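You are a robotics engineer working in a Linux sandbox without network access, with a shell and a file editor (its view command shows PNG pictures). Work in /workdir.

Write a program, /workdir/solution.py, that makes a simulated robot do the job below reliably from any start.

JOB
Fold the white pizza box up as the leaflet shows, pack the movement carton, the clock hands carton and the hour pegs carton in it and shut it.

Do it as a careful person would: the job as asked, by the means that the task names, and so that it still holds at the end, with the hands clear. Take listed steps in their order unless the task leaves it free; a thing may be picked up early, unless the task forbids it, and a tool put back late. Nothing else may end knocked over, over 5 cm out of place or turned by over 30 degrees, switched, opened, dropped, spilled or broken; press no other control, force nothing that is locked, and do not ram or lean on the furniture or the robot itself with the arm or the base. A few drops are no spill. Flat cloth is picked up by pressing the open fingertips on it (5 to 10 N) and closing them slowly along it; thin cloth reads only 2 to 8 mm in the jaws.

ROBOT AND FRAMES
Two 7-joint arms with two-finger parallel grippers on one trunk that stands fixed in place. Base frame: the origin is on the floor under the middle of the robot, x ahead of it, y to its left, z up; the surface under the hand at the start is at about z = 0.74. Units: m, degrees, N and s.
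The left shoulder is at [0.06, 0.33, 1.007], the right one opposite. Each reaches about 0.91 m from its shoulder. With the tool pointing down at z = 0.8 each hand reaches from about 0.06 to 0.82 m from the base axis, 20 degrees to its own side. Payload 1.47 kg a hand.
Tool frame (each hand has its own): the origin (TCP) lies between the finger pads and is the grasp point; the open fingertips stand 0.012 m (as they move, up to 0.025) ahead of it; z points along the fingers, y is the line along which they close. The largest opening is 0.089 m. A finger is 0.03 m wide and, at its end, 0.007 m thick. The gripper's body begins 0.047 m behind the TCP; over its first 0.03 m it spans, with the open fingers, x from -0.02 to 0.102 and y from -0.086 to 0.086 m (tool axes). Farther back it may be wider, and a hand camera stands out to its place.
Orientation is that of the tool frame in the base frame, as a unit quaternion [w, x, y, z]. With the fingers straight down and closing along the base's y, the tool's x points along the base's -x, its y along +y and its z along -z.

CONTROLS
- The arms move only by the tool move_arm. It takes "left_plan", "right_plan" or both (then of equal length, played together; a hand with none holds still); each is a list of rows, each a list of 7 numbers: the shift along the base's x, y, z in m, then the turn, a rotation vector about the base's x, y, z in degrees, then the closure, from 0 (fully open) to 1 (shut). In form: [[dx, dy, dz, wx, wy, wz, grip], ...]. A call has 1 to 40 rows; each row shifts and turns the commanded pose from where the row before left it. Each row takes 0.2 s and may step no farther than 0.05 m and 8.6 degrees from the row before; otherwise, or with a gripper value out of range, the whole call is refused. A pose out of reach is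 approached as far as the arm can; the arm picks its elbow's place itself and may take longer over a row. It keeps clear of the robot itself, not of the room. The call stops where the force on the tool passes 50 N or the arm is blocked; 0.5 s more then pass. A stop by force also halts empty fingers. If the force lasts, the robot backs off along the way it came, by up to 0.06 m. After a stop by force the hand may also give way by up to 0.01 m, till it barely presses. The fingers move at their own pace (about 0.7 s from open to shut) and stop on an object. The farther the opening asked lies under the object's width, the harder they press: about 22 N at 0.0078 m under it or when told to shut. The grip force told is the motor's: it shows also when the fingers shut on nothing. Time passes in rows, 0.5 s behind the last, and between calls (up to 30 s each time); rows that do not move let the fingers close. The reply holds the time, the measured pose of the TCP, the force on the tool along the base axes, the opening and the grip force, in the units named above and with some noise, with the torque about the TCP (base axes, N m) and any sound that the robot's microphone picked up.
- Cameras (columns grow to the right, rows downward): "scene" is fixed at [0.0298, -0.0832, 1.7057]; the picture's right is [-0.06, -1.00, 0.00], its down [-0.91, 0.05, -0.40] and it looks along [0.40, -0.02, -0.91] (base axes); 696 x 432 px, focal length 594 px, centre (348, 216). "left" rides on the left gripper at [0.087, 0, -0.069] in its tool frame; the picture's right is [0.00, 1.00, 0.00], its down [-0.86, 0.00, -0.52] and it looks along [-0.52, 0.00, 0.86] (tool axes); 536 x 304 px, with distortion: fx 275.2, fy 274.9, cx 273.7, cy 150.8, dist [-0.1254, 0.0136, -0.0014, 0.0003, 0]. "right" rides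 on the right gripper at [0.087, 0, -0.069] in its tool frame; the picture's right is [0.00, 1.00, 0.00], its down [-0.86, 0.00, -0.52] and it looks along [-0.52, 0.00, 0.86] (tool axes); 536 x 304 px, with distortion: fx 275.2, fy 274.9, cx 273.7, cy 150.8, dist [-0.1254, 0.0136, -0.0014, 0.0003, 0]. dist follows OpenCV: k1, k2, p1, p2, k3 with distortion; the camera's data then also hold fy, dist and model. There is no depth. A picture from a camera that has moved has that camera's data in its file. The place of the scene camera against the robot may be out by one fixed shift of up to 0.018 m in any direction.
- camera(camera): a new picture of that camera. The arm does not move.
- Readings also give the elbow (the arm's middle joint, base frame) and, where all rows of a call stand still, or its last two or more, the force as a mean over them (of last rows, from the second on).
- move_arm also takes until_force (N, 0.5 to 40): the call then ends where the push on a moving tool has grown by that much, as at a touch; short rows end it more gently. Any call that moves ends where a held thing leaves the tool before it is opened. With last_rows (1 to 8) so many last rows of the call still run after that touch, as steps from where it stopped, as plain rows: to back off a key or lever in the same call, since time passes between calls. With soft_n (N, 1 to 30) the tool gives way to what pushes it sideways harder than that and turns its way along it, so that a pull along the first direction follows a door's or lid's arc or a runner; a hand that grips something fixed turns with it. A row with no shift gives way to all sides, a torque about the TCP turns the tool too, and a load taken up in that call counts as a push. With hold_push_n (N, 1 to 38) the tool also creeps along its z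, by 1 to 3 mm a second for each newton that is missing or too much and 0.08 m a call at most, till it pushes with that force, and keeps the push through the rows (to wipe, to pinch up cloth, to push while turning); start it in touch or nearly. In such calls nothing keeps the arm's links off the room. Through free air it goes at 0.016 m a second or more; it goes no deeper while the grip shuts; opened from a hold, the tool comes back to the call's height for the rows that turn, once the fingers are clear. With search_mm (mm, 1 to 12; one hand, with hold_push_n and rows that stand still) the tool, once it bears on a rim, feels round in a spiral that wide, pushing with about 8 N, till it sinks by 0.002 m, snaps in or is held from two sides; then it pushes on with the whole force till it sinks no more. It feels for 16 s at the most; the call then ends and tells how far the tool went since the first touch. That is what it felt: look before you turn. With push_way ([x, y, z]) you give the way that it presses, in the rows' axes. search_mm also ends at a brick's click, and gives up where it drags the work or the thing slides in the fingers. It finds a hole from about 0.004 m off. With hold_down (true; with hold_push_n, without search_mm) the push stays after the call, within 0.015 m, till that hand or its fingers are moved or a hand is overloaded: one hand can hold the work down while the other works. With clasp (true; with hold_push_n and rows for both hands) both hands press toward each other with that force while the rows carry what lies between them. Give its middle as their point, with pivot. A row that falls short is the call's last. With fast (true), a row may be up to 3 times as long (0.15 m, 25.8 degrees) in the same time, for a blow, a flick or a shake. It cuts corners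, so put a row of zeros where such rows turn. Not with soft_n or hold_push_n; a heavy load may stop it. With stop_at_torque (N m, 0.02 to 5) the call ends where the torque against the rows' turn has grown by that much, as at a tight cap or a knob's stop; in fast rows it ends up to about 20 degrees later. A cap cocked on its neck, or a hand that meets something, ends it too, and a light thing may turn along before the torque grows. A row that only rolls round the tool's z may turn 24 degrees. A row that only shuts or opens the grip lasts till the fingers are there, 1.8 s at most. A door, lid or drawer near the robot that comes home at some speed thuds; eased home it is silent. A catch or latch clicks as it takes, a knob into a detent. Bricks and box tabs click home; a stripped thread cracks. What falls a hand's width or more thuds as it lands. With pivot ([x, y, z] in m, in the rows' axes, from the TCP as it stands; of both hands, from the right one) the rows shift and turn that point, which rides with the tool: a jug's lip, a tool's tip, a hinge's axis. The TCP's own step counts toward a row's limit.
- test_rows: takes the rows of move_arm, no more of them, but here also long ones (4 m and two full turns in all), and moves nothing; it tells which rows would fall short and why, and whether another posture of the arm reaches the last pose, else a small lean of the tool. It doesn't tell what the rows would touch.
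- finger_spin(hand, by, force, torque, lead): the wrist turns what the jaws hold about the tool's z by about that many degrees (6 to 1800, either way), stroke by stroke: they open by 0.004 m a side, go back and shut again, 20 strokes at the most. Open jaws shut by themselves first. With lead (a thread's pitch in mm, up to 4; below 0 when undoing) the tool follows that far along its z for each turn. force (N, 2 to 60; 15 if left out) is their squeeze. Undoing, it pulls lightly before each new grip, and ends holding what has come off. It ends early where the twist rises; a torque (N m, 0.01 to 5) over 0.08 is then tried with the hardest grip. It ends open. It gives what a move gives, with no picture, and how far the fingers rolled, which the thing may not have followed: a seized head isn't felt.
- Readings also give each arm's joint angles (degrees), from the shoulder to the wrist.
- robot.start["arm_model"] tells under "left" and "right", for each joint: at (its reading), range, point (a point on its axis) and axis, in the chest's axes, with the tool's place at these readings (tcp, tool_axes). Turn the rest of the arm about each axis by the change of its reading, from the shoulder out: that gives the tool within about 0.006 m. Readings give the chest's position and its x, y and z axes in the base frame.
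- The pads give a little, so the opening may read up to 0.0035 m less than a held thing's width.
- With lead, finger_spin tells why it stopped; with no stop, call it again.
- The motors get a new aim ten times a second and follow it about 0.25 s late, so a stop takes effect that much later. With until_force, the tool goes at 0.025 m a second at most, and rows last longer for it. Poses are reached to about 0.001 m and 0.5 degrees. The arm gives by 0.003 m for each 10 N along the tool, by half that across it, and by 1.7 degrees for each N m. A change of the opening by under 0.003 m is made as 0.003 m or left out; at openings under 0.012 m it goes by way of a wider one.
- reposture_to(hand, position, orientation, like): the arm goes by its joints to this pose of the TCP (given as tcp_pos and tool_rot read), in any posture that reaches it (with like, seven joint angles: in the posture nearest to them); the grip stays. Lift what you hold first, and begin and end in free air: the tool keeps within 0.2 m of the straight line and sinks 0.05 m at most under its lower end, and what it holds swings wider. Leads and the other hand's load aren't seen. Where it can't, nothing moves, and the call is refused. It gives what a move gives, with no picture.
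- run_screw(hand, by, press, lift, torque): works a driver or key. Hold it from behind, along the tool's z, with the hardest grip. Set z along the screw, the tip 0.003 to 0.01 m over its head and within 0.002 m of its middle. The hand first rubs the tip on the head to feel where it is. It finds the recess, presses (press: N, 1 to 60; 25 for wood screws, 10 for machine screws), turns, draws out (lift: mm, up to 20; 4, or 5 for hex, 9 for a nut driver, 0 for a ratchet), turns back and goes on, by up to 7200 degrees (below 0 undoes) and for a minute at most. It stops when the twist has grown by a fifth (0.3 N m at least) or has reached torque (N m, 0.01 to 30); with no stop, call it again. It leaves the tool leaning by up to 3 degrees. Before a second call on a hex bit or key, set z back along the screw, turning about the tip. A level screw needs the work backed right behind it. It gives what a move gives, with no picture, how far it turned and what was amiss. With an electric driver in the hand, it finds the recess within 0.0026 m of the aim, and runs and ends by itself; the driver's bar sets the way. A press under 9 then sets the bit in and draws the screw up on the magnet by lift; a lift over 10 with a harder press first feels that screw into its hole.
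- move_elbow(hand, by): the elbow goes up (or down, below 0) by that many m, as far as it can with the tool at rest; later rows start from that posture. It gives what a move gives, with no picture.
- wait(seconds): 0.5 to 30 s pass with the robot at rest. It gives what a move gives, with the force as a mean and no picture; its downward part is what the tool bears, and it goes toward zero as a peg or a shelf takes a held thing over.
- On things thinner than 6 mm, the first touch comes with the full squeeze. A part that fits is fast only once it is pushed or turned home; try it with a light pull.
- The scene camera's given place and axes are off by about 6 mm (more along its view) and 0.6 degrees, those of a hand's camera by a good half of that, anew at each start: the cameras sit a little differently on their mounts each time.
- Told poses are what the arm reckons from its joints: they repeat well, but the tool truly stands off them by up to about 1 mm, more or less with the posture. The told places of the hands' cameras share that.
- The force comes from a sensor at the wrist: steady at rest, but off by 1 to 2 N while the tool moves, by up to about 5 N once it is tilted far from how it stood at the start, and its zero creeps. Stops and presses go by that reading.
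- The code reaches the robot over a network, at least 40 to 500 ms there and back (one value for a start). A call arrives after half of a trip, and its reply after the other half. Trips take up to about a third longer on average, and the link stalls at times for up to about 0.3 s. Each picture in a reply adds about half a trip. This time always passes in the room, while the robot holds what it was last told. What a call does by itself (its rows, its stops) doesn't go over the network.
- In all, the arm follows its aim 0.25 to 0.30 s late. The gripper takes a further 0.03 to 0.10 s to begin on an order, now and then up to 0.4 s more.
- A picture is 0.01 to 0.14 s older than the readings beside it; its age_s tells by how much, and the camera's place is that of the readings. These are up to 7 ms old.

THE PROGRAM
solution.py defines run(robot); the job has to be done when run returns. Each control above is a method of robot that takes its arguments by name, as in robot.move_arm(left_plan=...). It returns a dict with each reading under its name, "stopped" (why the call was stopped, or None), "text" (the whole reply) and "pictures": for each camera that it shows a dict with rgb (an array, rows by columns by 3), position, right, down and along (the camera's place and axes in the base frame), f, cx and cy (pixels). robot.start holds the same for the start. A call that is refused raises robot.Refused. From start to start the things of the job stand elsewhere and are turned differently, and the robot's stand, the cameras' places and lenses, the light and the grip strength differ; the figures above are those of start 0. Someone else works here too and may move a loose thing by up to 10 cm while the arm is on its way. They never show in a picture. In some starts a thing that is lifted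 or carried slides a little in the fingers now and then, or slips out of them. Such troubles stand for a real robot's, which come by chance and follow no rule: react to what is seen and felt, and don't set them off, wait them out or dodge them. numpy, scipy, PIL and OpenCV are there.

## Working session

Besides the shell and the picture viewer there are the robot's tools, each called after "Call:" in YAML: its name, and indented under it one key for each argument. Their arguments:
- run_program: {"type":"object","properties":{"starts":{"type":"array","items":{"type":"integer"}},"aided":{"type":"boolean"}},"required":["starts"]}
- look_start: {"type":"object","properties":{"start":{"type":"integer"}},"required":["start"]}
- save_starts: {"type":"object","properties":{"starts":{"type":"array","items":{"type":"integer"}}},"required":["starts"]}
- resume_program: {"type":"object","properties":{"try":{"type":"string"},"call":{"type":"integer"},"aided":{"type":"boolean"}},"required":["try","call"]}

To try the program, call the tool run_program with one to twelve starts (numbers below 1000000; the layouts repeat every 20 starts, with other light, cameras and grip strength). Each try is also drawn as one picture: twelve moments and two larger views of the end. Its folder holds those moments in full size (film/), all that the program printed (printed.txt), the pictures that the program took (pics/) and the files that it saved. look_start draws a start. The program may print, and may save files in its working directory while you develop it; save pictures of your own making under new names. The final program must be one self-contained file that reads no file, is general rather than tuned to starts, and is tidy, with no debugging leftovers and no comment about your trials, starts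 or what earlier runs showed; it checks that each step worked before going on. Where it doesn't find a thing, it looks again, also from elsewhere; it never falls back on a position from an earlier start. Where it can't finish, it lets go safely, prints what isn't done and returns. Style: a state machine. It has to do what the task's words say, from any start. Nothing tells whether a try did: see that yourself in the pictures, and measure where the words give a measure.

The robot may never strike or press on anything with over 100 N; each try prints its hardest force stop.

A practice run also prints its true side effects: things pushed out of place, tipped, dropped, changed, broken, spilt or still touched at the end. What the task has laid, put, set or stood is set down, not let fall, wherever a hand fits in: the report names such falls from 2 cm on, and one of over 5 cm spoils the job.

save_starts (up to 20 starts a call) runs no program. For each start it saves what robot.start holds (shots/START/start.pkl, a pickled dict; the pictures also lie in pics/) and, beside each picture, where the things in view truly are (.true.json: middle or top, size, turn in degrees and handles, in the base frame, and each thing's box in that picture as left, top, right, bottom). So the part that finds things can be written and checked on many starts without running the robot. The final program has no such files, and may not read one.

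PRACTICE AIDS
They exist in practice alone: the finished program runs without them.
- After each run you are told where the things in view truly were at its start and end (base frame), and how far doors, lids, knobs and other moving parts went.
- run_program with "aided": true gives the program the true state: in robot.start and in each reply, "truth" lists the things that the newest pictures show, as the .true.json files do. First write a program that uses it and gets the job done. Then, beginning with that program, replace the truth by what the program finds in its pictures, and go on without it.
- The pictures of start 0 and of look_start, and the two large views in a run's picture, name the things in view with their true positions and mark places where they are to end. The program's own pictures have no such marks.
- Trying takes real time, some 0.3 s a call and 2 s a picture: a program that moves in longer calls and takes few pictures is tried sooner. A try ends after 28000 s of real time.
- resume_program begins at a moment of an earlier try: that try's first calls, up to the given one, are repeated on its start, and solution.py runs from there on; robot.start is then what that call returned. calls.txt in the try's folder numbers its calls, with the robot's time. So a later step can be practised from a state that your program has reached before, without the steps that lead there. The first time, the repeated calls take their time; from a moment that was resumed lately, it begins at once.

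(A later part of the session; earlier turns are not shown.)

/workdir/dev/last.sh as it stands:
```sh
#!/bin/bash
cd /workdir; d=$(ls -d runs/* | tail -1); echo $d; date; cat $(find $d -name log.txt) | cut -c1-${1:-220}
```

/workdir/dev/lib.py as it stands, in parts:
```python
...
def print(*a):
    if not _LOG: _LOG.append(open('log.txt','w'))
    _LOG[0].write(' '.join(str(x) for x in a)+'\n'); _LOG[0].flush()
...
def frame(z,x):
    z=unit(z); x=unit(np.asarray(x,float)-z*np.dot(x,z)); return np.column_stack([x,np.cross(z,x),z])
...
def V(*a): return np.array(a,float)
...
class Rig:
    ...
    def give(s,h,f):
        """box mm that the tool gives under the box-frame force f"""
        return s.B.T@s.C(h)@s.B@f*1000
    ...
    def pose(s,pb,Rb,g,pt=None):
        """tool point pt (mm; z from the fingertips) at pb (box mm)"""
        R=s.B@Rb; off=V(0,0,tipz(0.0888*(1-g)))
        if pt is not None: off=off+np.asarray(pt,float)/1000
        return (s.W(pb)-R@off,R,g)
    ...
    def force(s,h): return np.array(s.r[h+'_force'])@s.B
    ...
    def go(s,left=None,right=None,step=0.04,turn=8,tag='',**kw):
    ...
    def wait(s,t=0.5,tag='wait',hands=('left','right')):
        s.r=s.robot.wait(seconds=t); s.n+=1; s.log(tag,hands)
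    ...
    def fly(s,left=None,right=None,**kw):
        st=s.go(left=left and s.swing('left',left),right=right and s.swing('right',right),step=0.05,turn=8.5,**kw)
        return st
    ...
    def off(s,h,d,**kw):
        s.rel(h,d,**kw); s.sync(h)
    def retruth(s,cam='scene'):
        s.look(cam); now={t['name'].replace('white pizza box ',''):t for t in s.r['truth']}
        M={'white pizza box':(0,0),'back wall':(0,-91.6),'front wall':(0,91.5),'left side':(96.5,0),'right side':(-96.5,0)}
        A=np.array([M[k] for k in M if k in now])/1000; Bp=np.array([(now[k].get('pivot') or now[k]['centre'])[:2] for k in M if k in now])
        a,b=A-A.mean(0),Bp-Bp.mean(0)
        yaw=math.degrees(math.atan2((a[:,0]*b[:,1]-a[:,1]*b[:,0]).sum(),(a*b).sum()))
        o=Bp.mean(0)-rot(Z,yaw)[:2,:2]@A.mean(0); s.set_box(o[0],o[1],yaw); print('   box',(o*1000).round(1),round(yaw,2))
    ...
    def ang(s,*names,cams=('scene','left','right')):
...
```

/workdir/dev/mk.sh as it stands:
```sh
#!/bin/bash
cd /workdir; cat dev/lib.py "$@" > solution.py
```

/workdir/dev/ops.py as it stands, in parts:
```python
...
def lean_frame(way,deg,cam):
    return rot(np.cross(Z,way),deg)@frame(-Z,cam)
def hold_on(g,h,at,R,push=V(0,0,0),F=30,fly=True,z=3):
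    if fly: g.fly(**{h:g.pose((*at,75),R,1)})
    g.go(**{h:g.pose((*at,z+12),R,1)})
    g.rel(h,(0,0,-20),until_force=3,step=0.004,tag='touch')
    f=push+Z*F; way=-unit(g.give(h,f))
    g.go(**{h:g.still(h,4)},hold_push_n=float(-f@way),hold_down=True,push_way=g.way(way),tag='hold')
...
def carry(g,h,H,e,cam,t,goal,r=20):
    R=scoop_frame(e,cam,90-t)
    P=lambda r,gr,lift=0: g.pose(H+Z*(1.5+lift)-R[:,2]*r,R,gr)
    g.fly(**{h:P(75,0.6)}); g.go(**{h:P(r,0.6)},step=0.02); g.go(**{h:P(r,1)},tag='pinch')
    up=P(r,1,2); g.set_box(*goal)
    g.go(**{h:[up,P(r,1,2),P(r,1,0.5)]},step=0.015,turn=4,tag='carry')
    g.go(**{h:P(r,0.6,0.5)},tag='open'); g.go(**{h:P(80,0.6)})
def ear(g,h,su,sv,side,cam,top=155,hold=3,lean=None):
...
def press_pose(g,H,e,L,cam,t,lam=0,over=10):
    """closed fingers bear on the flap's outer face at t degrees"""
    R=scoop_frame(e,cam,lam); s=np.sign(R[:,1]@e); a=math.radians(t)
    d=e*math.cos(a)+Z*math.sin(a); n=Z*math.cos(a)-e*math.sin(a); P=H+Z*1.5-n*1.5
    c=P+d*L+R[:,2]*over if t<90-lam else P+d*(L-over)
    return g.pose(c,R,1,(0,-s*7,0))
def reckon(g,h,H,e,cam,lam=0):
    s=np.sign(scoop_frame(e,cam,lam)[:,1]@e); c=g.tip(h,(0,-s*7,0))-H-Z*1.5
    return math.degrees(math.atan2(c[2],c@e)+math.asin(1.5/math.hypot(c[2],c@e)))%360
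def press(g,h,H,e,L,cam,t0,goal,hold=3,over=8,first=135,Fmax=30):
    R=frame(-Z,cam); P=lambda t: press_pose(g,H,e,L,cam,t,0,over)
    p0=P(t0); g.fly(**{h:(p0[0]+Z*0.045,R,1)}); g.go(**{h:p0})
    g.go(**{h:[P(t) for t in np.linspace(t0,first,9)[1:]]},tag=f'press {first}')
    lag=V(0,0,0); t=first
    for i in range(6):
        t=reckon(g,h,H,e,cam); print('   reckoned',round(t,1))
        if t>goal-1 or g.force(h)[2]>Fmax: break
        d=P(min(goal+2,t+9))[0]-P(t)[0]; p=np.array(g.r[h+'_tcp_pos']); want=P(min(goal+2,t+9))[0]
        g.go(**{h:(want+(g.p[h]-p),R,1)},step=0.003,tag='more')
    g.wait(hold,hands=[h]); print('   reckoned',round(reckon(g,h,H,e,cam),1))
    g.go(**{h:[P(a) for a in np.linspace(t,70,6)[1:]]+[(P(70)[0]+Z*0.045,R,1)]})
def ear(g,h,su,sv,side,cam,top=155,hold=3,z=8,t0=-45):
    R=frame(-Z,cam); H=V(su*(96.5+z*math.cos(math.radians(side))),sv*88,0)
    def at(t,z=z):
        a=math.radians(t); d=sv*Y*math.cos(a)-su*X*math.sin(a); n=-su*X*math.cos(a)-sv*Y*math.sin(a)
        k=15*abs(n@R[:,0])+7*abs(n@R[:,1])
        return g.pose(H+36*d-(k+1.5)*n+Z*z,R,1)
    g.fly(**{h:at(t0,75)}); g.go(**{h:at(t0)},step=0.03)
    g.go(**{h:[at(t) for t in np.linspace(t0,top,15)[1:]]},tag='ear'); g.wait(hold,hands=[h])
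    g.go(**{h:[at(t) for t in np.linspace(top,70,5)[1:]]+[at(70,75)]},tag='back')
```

```bash
cd /workdir; dev/last.sh 170
```

```text
runs/038_start0
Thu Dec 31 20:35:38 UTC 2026
[1] look scene  ([0.362, -0.161, 0.741], -175.0, 0) {'ls': 158.3, 'rs': 78.1, 'lbe': -70.2, 'rfe': -1.1, 'rbe': -1.1}
   box [ 362. -161.] 5.2
[2] 99.2 150 | r tip[68.6  0.7 23.7] err[0.4 0.7 0.4] rot1.1 F[ 0.1 -0.4  2.3] w0.0
   angles {'ls': 147.4, 'rs': 78.1, 'lbe': -41.9, 'rfe': -1.1, 'rbe': -1.1}
[4] 100.6 135 | r tip[77.4 -1.  32.3] err[ 1.9 -1.   0.7] rot0.1 F[0.9 0.6 0.7] w0.0
   angles {'ls': 129.9, 'rs': 78.1, 'lbe': -37.1, 'rfe': -1.1, 'rbe': -1.1}
[6] 102.0 120 | r tip[83.9  0.2 38. ] err[-0.4  0.3  0.2] rot0.2 F[ 0.6 -0.1 -0.6] w0.0
   angles {'ls': 118.3, 'rs': 78.1, 'lbe': -37.1, 'rfe': -1.1, 'rbe': -1.1}
[8] 103.3 105 | r tip[94.3 -0.3 41.5] err[-0.  -0.3 -0. ] rot0.2 F[ 0.6  0.  -0.3] w0.0
   angles {'ls': 103.7, 'rs': 78.1, 'lbe': -37.1, 'rfe': -1.1, 'rbe': -1.1}
[10] 104.5 95 | r tip[101.1   0.2  42.4] err[-0.3  0.  -0.1] rot0.4 F[-0.2  0.1 -0.3] w0.0
   angles {'ls': 94.9, 'rs': 78.1, 'lbe': -37.1, 'rfe': -1.1, 'rbe': -1.1}
[12] 105.8 85 | r tip[109.4  -0.1  42.4] err[ 0.2 -0.   0.2] rot0.4 F[-0.1  0.8  1.5] w0.0
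   angles {'ls': 86.9, 'rs': 78.1, 'lbe': -37.1, 'rfe': -1.1, 'rbe': -1.1}
[14] 107.4 70 | r tip[122.    0.4  39.3] err[0.3 0.4 0.2] rot0.2 F[ 0.1 -0.  -0.5] w0.0
   angles {'ls': 82.3, 'rs': 78.1, 'lbe': -37.1, 'rfe': -1.1, 'rbe': -1.1}
[16] 113.1 wait | r tip[121.9   0.4  39.5] err[-0.1  0.   0.2] rot0.0 F[ 0.1 -0.1 -0.4] w0.0
   angles {'ls': 82.3, 'rs': 78.1, 'lbe': -37.1, 'rfe': -1.1, 'rbe': -1.1}
[18] 114.6  | r tip[91.2  0.4 41. ] err[0.2 0.2 0.4] rot0.5 F[ 1.   0.  -0.1] w0.0
[19] 116.2  | r tip[121.   -0.4  38.7] err[-0.6 -0.3 -0.4] rot0.2 F[ 0.5 -0.4 -0.5] w0.0
   angles {'ls': 82.3, 'rs': 78.1, 'lbe': -37.1, 'rfe': -1.1, 'rbe': -1.1}
```

```bash
cd /workdir; python3 - <<'EOF'
s=open('dev/ops.py').read()
a=s.index("def press(g,h"); b=s.index("def ear(g,h,su,sv,side,cam,top=155,hold=3,z=8")
s=s[:a]+'''def press(g,h,H,e,L,cam,t0,goal,hold=4,over=8,first=135,Fmax=30,approach=True):
    R=frame(-Z,cam); P=lambda t: press_pose(g,H,e,L,cam,t,0,over)
    if approach:
        p0=P(t0); g.fly(**{h:(p0[0]+Z*0.045,R,1)}); g.go(**{h:p0})
        g.go(**{h:[P(t) for t in np.linspace(t0,first,9)[1:]]},tag=f'press {first}')
    for i in range(7):
        t=reckon(g,h,H,e,cam); print('   reckoned',round(t,1))
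        if t>goal-1.5 or g.force(h)[2]>Fmax: break
        p=np.array(g.r[h+'_tcp_pos']); want=P(min(goal+1,t+9))[0]
        g.go(**{h:(want+(g.p[h]-p),R,1)},step=0.003,tag='more')
    a=math.radians(t); n=Z*math.cos(a)-e*math.sin(a); f=-g.force(h)@n
    if f>7: g.go(**{h:(np.array(g.r[h+'_tcp_pos'])+g.B@g.give(h,n*7)/1000,R,1)},tag='ease')
    g.wait(hold,hands=[h]); print('   reckoned',round(reckon(g,h,H,e,cam),1))
    g.go(**{h:[P(a) for a in np.linspace(t,70,6)[1:]]+[(P(70)[0]+Z*0.045,R,1)]})
'''+s[b:]
open('dev/ops.py','w').write(s)
EOF
cat > dev/e3.py <<'EOF'
def main(robot):
    g=Rig(robot); g.retruth()
    press(g,'right',V(96.5,0,0),X,49.1,-Y,60,152,approach=False); t,=g.ang('left side')
    ear(g,'right',1,-1,t,-Y); t,=g.ang('left side')
    g.off('left',(0,0,80)); g.fly(left=g.pose((-60,200,150),frame(-Z,-X),1))
    carry(g,'right',V(96.5,0,0),X,-Y,t,(0.42,-0.16,5)); g.fly(right=g.pose((100,-100,150),frame(-Z,-Y),1),left=g.pose((-100,200,150),frame(-Z,Y),1)); g.retruth()
    hold_on(g,'right',(15,0),lean_frame(V(1,-0.7,0),25,V(0.7,1,0)),F=20)
    press(g,'left',V(-96.5,0,0),-X,49.1,Y,60,152); t,=g.ang('right side')
    ear(g,'left',-1,1,t,Y); t,=g.ang('right side')
    g.fly(left=g.pose((-50,220,150),frame(-Z,Y),1)); g.off('right',(0,0,80)); g.fly(right=g.pose((0,-200,150),frame(-Z,X),1),left=g.pose((0,200,150),frame(-Z,X),1))
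    hold_on(g,'left',(0,50),lean_frame(Y,20,X),F=15)
    ear(g,'right',-1,-1,t,-Y); t,=g.ang('right side')
    g.fly(right=g.pose((0,-200,150),frame(-Z,X),1)); g.off('left',(0,0,80)); g.fly(left=g.pose((80,200,150),frame(-Z,Y),1))
    hold_on(g,'right',(0,-55),lean_frame(-Y,20,X),-3*Y)
    ear(g,'left',1,1,t,Y); g.retruth()
EOF
dev/mk.sh dev/ops.py dev/e3.py
```

```text
(no output)
```

Call:
resume_program:
  try: "037_start0"
  call: 66
  aided: true

```text
start 0: the program ran to its end; ended at 218 s after 68 calls; force stops 0; side effects: set box is still touched; picture: runs/039_start0/film.png
truly, at the start (base frame, m): white pizza box middle [0.423, -0.136, 0.741], turned -174.0 degrees; movement carton middle [0.559, 0.179, 0.763], turned 100.0 degrees; white pizza box inside top [0.423, -0.138, 0.743], turned -174.0 degrees; clock hands carton middle [0.475, 0.163, 0.76], turned 100.0 degrees; hour pegs carton middle [0.401, 0.15, 0.761], turned 100.0 degrees; box folding leaflet middle [0.672, -0.198, 0.873], turned -84.0 degrees; white pizza box left side middle [0.543, -0.123, 0.741], turned to 0.0 degrees (shut 90.0, open 0.0); white pizza box left back ear middle [0.556, -0.238, 0.741], turned to 0.0 degrees (shut 90.0, open 0.0); white pizza box back wall middle [0.436, -0.252, 0.741], turned to -0.0 degrees (shut 90.0, open 0.0); white pizza box left front ear middle [0.53, -0.006, 0.741], turned to -0.0 degrees (shut 90.0, open 0.0); order goods board middle [0.48, 0.164, 0.746], turned 100.0 degrees; white pizza box front wall middle [0.41, -0.021, 0.741], turned to -0.0 degrees (shut 90.0, open 0.0); white pizza box left lid wing middle [0.559, -0.353, 0.741], turned to 0.0 degrees (shut 90.0, open 0.0); white pizza box wall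 top middle [0.407, 0.007, 0.741], turned to -0.0 degrees (shut 90.0, open 0.0); white pizza box lid middle [0.449, -0.362, 0.741], turned to 0.0 degrees (shut 90.0, open 0.0); white pizza box right side middle [0.303, -0.15, 0.741], turned to 0.0 degrees (shut 90.0, open 0.0)
truly, at the end (base frame, m): white pizza box middle [0.418, -0.155, 0.741], turned -175.0 degrees; movement carton middle [0.559, 0.179, 0.763], turned 100.0 degrees; white pizza box inside top [0.418, -0.156, 0.743], turned -175.0 degrees; clock hands carton middle [0.475, 0.163, 0.76], turned 100.0 degrees; hour pegs carton middle [0.401, 0.15, 0.761], turned 100.0 degrees; white pizza box back wall middle [0.429, -0.271, 0.741], turned to 0.0 degrees (shut 90.0, open 0.0); white pizza box left back ear middle [0.496, -0.237, 0.767], turned to 88.6 degrees (shut 90.0, open 0.0); white pizza box right back ear middle [0.353, -0.25, 0.77], turned to 89.4 degrees (shut 90.0, open 0.0); white pizza box left front ear middle [0.478, -0.061, 0.767], turned to 91.2 degrees (shut 90.0, open 0.0); white pizza box left side middle [0.515, -0.146, 0.766], turned to 87.8 degrees (shut 90.0, open 0.0); white pizza box right side middle [0.318, -0.164, 0.766], turned to 81.5 degrees (shut 90.0, open 0.0); white pizza box front wall middle [0.407, -0.039, 0.742], turned to 0.0 degrees (shut 90.0, open 0.0); white pizza box wall top middle [0.405, -0.011, 0.742], turned to -0.0 degrees (shut 90.0, open 0.0); white pizza box inner wall middle [0.402, 0.016, 0.742], turned to -0.0 degrees (shut 90.0, open 0.0); white pizza box right front ear middle [0.339, -0.074, 0.77], turned to 90.5 degrees (shut 90.0, open 0.0); white pizza box lid middle [0.439, -0.381, 0.742], turned to -0.0 degrees (shut 90.0, open 0.0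)
truly, parts that move: white pizza box left side turns from 90 (shut) to 0 (open) degrees: 0 at the start, 0 to 148.1 on the way, 87.8 at the end; white pizza box left back ear turns from 90 (shut) to 0 (open) degrees: 0 at the start, -34.5 to 156.4 on the way, 88.6 at the end; white pizza box back wall turns from 90 (shut) to 0 (open) degrees: -0 at the start, -0 to 0.1 on the way, 0 at the end; white pizza box left front ear turns from 90 (shut) to 0 (open) degrees: -0 at the start, -15.9 to 91.2 on the way, 91.2 at the end; white pizza box front wall turns from 90 (shut) to 0 (open) degrees: -0 at the start, -0 to -0 on the way, 0 at the end; white pizza box left lid wing turns from 90 (shut) to 0 (open) degrees: 0 at the start, 0 to 0 on the way, 0 at the end; white pizza box wall top turns from 90 (shut) to 0 (open) degrees: -0 at the start, -0 to -0 on the way, -0 at the end; white pizza box lid turns from 90 (shut) to 0 (open) degrees: 0 at the start, 0 to 0 on the way, -0 at the end
```

```bash
cd /workdir; dev/last.sh 150 | grep -v '^\[[0-9]*\] [0-9.]*  |'
```

```text
runs/039_start0
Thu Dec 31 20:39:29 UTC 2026
[1] look scene  ([0.362, -0.161, 0.741], -175.0, 0) {'ls': 144.2, 'rs': 78.1, 'lbe': -20.7, 'rfe': -1.1, 'rbe': -1.1}
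   box [ 362. -161.] 5.2
   reckoned 147.2
[2] 93.3 more | r tip[68.2 -0.1 22.6] err[ 7.1 -0.3  7.7] rot0.2 F[ 7.7 -0.4 13.3] w0.0
   reckoned 151.1
[3] 94.1 ease | r tip[68.4 -0.1 23. ] err[3.9 0.5 4.5] rot0.6 F[ 5.1 -0.4  6.5] w0.0
[4] 98.7 wait | r tip[68.4 -0.1 23. ] err[4.5 0.4 4.7] rot0.0 F[ 4.9 -0.4  6.5] w0.0
   reckoned 150.4
   angles {'rs': 78.1, 'ls': 87.3, 'rfe': -1.1, 'lbe': -15.9, 'rbe': -1.1}
[9] 107.6 ear | r tip[ 68.4 -60.9   8.1] err[-0.4  0.7  0.1] rot0.5 F[-0.3 -0.5  0.2] w0.0
[10] 111.1 wait | r tip[ 68.6 -61.3   8.1] err[ 0.2 -0.4  0. ] rot0.1 F[-0.3 -0.2  0.1] w0.0
[11] 113.0 back | r tip[  68.8 -117.6   75.4] err[-0.3 -0.4  0.4] rot0.3 F[-0.2  0.  -0.5] w0.0
   angles {'lbe': 88.7, 'rs': 78.1, 'ls': 82.6, 'rfe': -1.1, 'rbe': -1.1}
[17] 121.2 pinch | r tip[98.7 -0.3 21. ] err[-0.3 -0.2 -0.1] rot0.2 F[ 0.7  0.  -0.2] w2.8
[18] 123.1 carry | r tip[98.8  0.3 21.7] err[-0.3  0.2  0.1] rot0.3 F[ 0.3  0.3 -0.6] w2.8
[19] 123.9 open | r tip[98.8  0.1 21.9] err[-0.3  0.   0.1] rot0.3 F[ 0.5  0.2 -0.3] w36.1
[22] look scene  ([0.419, -0.155, 0.742], -175.0, 0) {'lbe': 88.7, 'rfe': -1.1, 'ls': 82.5, 'rs': 78.0}
   box [ 419.  -154.6] 5.03
[25] 139.5 touch | r tip[15.3  0.2  4.8] err[ 0.1  0.2 10.1] rot0.1 F[0.5 0.1 0.8] w0.0 STOP touch
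[26] 141.0 hold | r tip[15.4  0.2  3.5] err[-0.1 -0.1 -1.3] rot0.5 F[ 1.5 -0.3 18.2] w0.0
[29] 145.9 press 135 | l tip[-75.5  -0.5  32.6] err[ 0.1 -0.5  1. ] rot0.3 F[-2.   0.1  2.8] w0.0
   reckoned 134.0
[30] 147.1 more | l tip[-73.    0.   29.2] err[-2.2 -0.7  3.2] rot0.5 F[-3.9  0.4  5.4] w0.0
   reckoned 139.8
[31] 148.3 more | l tip[-70.1  -0.1  25.7] err[-2.7 -1.4  4.3] rot0.0 F[-7.1  2.9  9.8] w0.0
   reckoned 146.1
[32] 149.4 more | l tip[-68.   -0.1  23.1] err[-3.3 -1.3  6.1] rot0.0 F[-8.9  4.4 12.4] w0.0
   reckoned 150.7
[33] 150.2 ease | l tip[-68.1  -0.   23.3] err[-1.6 -1.6  3.4] rot0.2 F[-5.1  1.3  7.9] w0.0
[34] 154.8 wait | l tip[-68.1  -0.1  23.4] err[-2.1 -1.5  4. ] rot0.1 F[-5.1  1.   8. ] w0.0
   reckoned 150.2
   angles {'ls': 82.5, 'rs': 78.2, 'lbe': 88.7, 'rbe': -12.8, 'rfe': -12.8, 'lfe': -15.9}
[39] 163.1 ear | l tip[-70.4  60.6   7.9] err[-0.3 -0.7 -0.1] rot0.2 F[0.2 0.1 0.3] w0.0
[40] 166.6 wait | l tip[-70.3  61.    8. ] err[0.  0.4 0.1] rot0.0 F[-0.2  0.4  0.1] w0.0
[41] 168.5 back | l tip[-70.6 117.5  75.6] err[-0.1  0.4  0.6] rot0.3 F[-0.2 -0.4  0.3] w0.0
   angles {'rfe': 90.5, 'ls': 82.5, 'lbe': 88.7, 'rs': 81.3, 'rbe': -12.8}
[48] 178.4 touch | l tip[ 0.8 50.3  4.6] err[-0.  -0.1  9.2] rot0.2 F[ 0.3 -0.1  0.6] w0.0 STOP touch
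[49] 179.8 hold | l tip[ 0.5 50.3  3.5] err[-0.5  0.2 -1.2] rot0.8 F[-0.1  1.7 15.7] w0.0
[52] 187.8 ear | r tip[-69.5 -62.2   9. ] err[ 0.1 -0.7  1. ] rot0.3 F[ 0.6 -0.4 -0.2] w0.0
[53] 191.4 wait | r tip[-69.6 -62.1   8.2] err[-0.1  0.1 -0.8] rot0.1 F[ 0.5 -0.1  0.2] w0.0
[54] 193.2 back | r tip[ -70.4 -116.8   74.4] err[-0.4  0.3 -0.6] rot0.4 F[-0.  -0.3 -0.7] w0.0
   angles {'rbe': 89.4, 'rfe': 90.5, 'ls': 82.5, 'rs': 81.5, 'lbe': 88.6}
[61] 204.5 touch | r tip[ -0.8 -54.7   4.6] err[-0.3  0.7  9. ] rot0.0 F[-0.6  0.3  0.5] w0.0 STOP touch
[62] 205.9 hold | r tip[ -0.6 -54.8   3. ] err[-0.1 -0.1 -1.6] rot0.8 F[-0.8 -3.2 29.3] w0.0
[65] 212.2 ear | l tip[69.2 62.3  8.6] err[-0.4  0.9  0.6] rot0.4 F[-0.2  0.6  1.4] w0.0
[66] 215.8 wait | l tip[69.  62.3  8.6] err[-0.2  0.   0. ] rot0.0 F[-0.8 -0.2  1.1] w0.0
[67] 217.7 back | l tip[ 71.1 116.9  74.8] err[ 1.1 -0.3 -0.2] rot0.1 F[ 0.1 -0.5  0. ] w0.0
[68] look scene  ([0.418, -0.155, 0.741], -175.0, 0) {'lbe': 88.6, 'rbe': 89.4, 'lfe': 91.2, 'ls': 87.8, 'rs': 81.5, 'rfe': 90.5}
   box [ 418. -155.] 5.2
```

```bash
cd /workdir; cat > dev/e3.py <<'EOF'
def main(robot):
    g=Rig(robot); g.retruth(); h='left'; cam=Y; H=V(-96.5,0,0); e=-X
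    P=lambda t: press_pose(g,H,e,49.1,cam,t,0,8)
    A=lambda: g.ang('right side',cams=['left'])
    def release(t):
        g.go(left=[P(a) for a in np.linspace(t,70,10)[1:]]); A()
    A(); g.wait(4,hands=[h]); A(); release(150)
    g.go(left=[P(a) for a in np.linspace(70,137,10)[1:]]); A(); g.wait(4,hands=[h]); A(); release(137)
    g.go(left=[P(a) for a in np.linspace(70,160,10)[1:]]); A(); g.wait(4,hands=[h]); A(); release(150)
    g.go(left=[P(a) for a in np.linspace(70,166,10)[1:]]); A(); g.wait(4,hands=[h]); A(); release(150)
EOF
dev/mk.sh dev/ops.py dev/e3.py; sed -n 99,101p runs/039_start0/calls.txt
```

```text
99 150.2 s move_arm
100 154.8 s wait
101 156.8 s move_arm
```

Call:
resume_program:
  try: "039_start0"
  call: 100
  aided: true

```text
start 0: the program ran to its end; ended at 192 s after 24 calls; force stops 0; side effects: set box is still touched; picture: runs/040_start0/film.png
truly, at the start (base frame, m): white pizza box middle [0.423, -0.136, 0.741], turned -174.0 degrees; movement carton middle [0.559, 0.179, 0.763], turned 100.0 degrees; white pizza box inside top [0.423, -0.138, 0.743], turned -174.0 degrees; clock hands carton middle [0.475, 0.163, 0.76], turned 100.0 degrees; hour pegs carton middle [0.401, 0.15, 0.761], turned 100.0 degrees; box folding leaflet middle [0.672, -0.198, 0.873], turned -84.0 degrees; white pizza box left side middle [0.543, -0.123, 0.741], turned to 0.0 degrees (shut 90.0, open 0.0); white pizza box left back ear middle [0.556, -0.238, 0.741], turned to 0.0 degrees (shut 90.0, open 0.0); white pizza box back wall middle [0.436, -0.252, 0.741], turned to -0.0 degrees (shut 90.0, open 0.0); white pizza box left front ear middle [0.53, -0.006, 0.741], turned to -0.0 degrees (shut 90.0, open 0.0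); order goods board middle [0.48, 0.164, 0.746], turned 100.0 degrees; white pizza box front wall middle [0.41, -0.021, 0.741], turned to -0.0 degrees (shut 90.0, open 0.0); white pizza box left lid wing middle [0.559, -0.353, 0.741], turned to 0.0 degrees (shut 90.0, open 0.0); white pizza box wall top middle [0.407, 0.007, 0.741], turned to -0.0 degrees (shut 90.0, open 0.0); white pizza box lid middle [0.449, -0.362, 0.741], turned to 0.0 degrees (shut 90.0, open 0.0); white pizza box right side middle [0.303, -0.15, 0.741], turned to 0.0 degrees (shut 90.0, open 0.0)
truly, at the end (base frame, m): white pizza box middle [0.419, -0.155, 0.741], turned -175.0 degrees; movement carton middle [0.559, 0.179, 0.763], turned 100.0 degrees; white pizza box inside top [0.419, -0.156, 0.743], turned -175.0 degrees; clock hands carton middle [0.475, 0.163, 0.76], turned 100.0 degrees; hour pegs carton middle [0.401, 0.15, 0.761], turned 100.0 degrees; white pizza box right side middle [0.325, -0.163, 0.766], turned to 93.8 degrees (shut 90.0, open 0.0); white pizza box left side middle [0.518, -0.146, 0.766], turned to 82.5 degrees (shut 90.0, open 0.0); white pizza box left back ear middle [0.499, -0.237, 0.769], turned to 88.6 degrees (shut 90.0, open 0.0); white pizza box back wall middle [0.43, -0.271, 0.742], turned to 0.0 degrees (shut 90.0, open 0.0); white pizza box right back ear middle [0.318, -0.275, 0.767], turned to -37.2 degrees (shut 90.0, open 0.0); white pizza box right front ear middle [0.297, -0.054, 0.767], turned to -37.2 degrees (shut 90.0, open 0.0); white pizza box front wall middle [0.409, -0.039, 0.742], turned to 0.0 degrees (shut 90.0, open 0.0); white pizza box left front ear middle [0.516, -0.029, 0.765], turned to -15.9 degrees (shut 90.0, open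 0.0); white pizza box wall top middle [0.406, -0.011, 0.742], turned to -0.0 degrees (shut 90.0, open 0.0); white pizza box inner wall middle [0.404, 0.016, 0.742], turned to -0.0 degrees (shut 90.0, open 0.0); white pizza box lid middle [0.44, -0.381, 0.742], turned to -0.0 degrees (shut 90.0, open 0.0)
truly, parts that move: white pizza box left side turns from 90 (shut) to 0 (open) degrees: 0 at the start, 0 to 148.1 on the way, 82.5 at the end; white pizza box left back ear turns from 90 (shut) to 0 (open) degrees: 0 at the start, -34.5 to 156.4 on the way, 88.6 at the end; white pizza box back wall turns from 90 (shut) to 0 (open) degrees: -0 at the start, -0 to 0.1 on the way, 0 at the end; white pizza box left front ear turns from 90 (shut) to 0 (open) degrees: -0 at the start, -34.5 to -0 on the way, -15.9 at the end; white pizza box front wall turns from 90 (shut) to 0 (open) degrees: -0 at the start, -0 to -0 on the way, 0 at the end; white pizza box left lid wing turns from 90 (shut) to 0 (open) degrees: 0 at the start, 0 to 0 on the way, 0 at the end; white pizza box wall top turns from 90 (shut) to 0 (open) degrees: -0 at the start, -0 to -0 on the way, -0 at the end; white pizza box lid turns from 90 (shut) to 0 (open) degrees: 0 at the start, 0 to 0 on the way, -0 at the end
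```

```bash
cd /workdir; dev/last.sh 150
```

```text
runs/040_start0
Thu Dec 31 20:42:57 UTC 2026
[1] look scene  ([0.419, -0.155, 0.741], -175.0, 0) {'rs': 146.8, 'ls': 82.5, 'lbe': 88.7, 'rbe': -29.0, 'rfe': -29.0, 'lfe': -15.9}
   box [ 419.  -154.8] 5.04
   angles {'rs': 146.8, 'ls': 82.5, 'lbe': 88.7, 'rbe': -29.0, 'rfe': -29.0, 'lfe': -15.9}
[3] 159.6 wait | l tip[-68.5   0.1  23.6] err[-2.1 -1.7  4. ] rot0.0 F[-5.2  0.9  7.9] w0.0
   angles {'rs': 146.8, 'ls': 82.5, 'lbe': 88.7, 'rbe': -29.0, 'rfe': -29.0, 'lfe': -15.9}
[5] 162.1  | l tip[-122.2   -1.2   40.3] err[-0.7 -1.2  1.2] rot0.4 F[-0.  -0.1  2.9] w0.0
   angles {'rs': 71.5, 'ls': 82.5, 'lbe': 88.7, 'rbe': -13.4, 'rfe': -13.4, 'lfe': -15.9}
[7] 164.7  | l tip[-75.   -0.2  31.5] err[-0.4 -0.2  0.9] rot0.4 F[-1.8 -0.3  2.3] w0.0
   angles {'rs': 132.8, 'ls': 82.5, 'lbe': 88.7, 'rbe': -13.4, 'rfe': -13.4, 'lfe': -15.9}
[9] 169.3 wait | l tip[-75.   -0.2  31.5] err[-0.9 -0.8  1.2] rot0.2 F[-1.9  0.2  1.8] w0.0
   angles {'rs': 132.8, 'ls': 82.5, 'lbe': 88.7, 'rbe': -13.4, 'rfe': -13.4, 'lfe': -15.9}
[11] 171.9  | l tip[-121.4   -0.8   40.2] err[ 0.4 -0.8  1.1] rot0.3 F[-0.  -0.1  0.4] w0.0
   angles {'rs': 87.2, 'ls': 82.5, 'lbe': 88.7, 'rbe': -13.4, 'rfe': -13.4, 'lfe': -15.9}
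[13] 174.4  | l tip[-67.7  -0.6  22.8] err[-2.3 -0.6  5.9] rot0.2 F[-8.1  5.3 13.8] w0.0
   angles {'rs': 147.6, 'ls': 82.5, 'lbe': 88.7, 'rbe': -28.8, 'rfe': -28.9, 'lfe': -15.9}
[15] 179.1 wait | l tip[-66.   -0.7  20.2] err[-0.9 -1.   3.8] rot0.2 F[-4.3  2.5  8.6] w0.0
   angles {'rs': 152.4, 'ls': 82.5, 'lbe': 88.7, 'rbe': -50.6, 'rfe': -50.6, 'lfe': -15.9}
[17] 181.7  | l tip[-122.2   -0.4   39.5] err[-0.6 -0.4  0.4] rot0.3 F[ 0.1 -0.5  0.3] w0.0
   angles {'rs': 90.1, 'ls': 82.5, 'lbe': 88.7, 'rbe': -23.6, 'rfe': -23.6, 'lfe': -15.9}
[19] 184.2  | l tip[-65.4  -0.5  20.1] err[-1.2 -0.7  7.2] rot0.6 F[-8.   5.1 15.4] w0.0
   angles {'rs': 152.8, 'ls': 82.5, 'lbe': 88.7, 'rbe': -48.3, 'rfe': -48.4, 'lfe': -15.9}
[21] 188.9 wait | l tip[-63.8  -0.6  16.8] err[-0.8 -1.3  4.1] rot0.2 F[-3.5  2.2  9.1] w0.0
   angles {'rs': 158.2, 'ls': 82.5, 'lbe': 88.6, 'rbe': -69.8, 'rfe': -69.8, 'lfe': -15.9}
[23] 191.5  | l tip[-122.5   -0.7   39.1] err[-0.9 -0.6  0. ] rot0.4 F[-0.4 -0.3  0.4] w0.0
   angles {'rs': 93.8, 'ls': 82.5, 'lbe': 88.6, 'rbe': -37.2, 'rfe': -37.2, 'lfe': -15.9}
```

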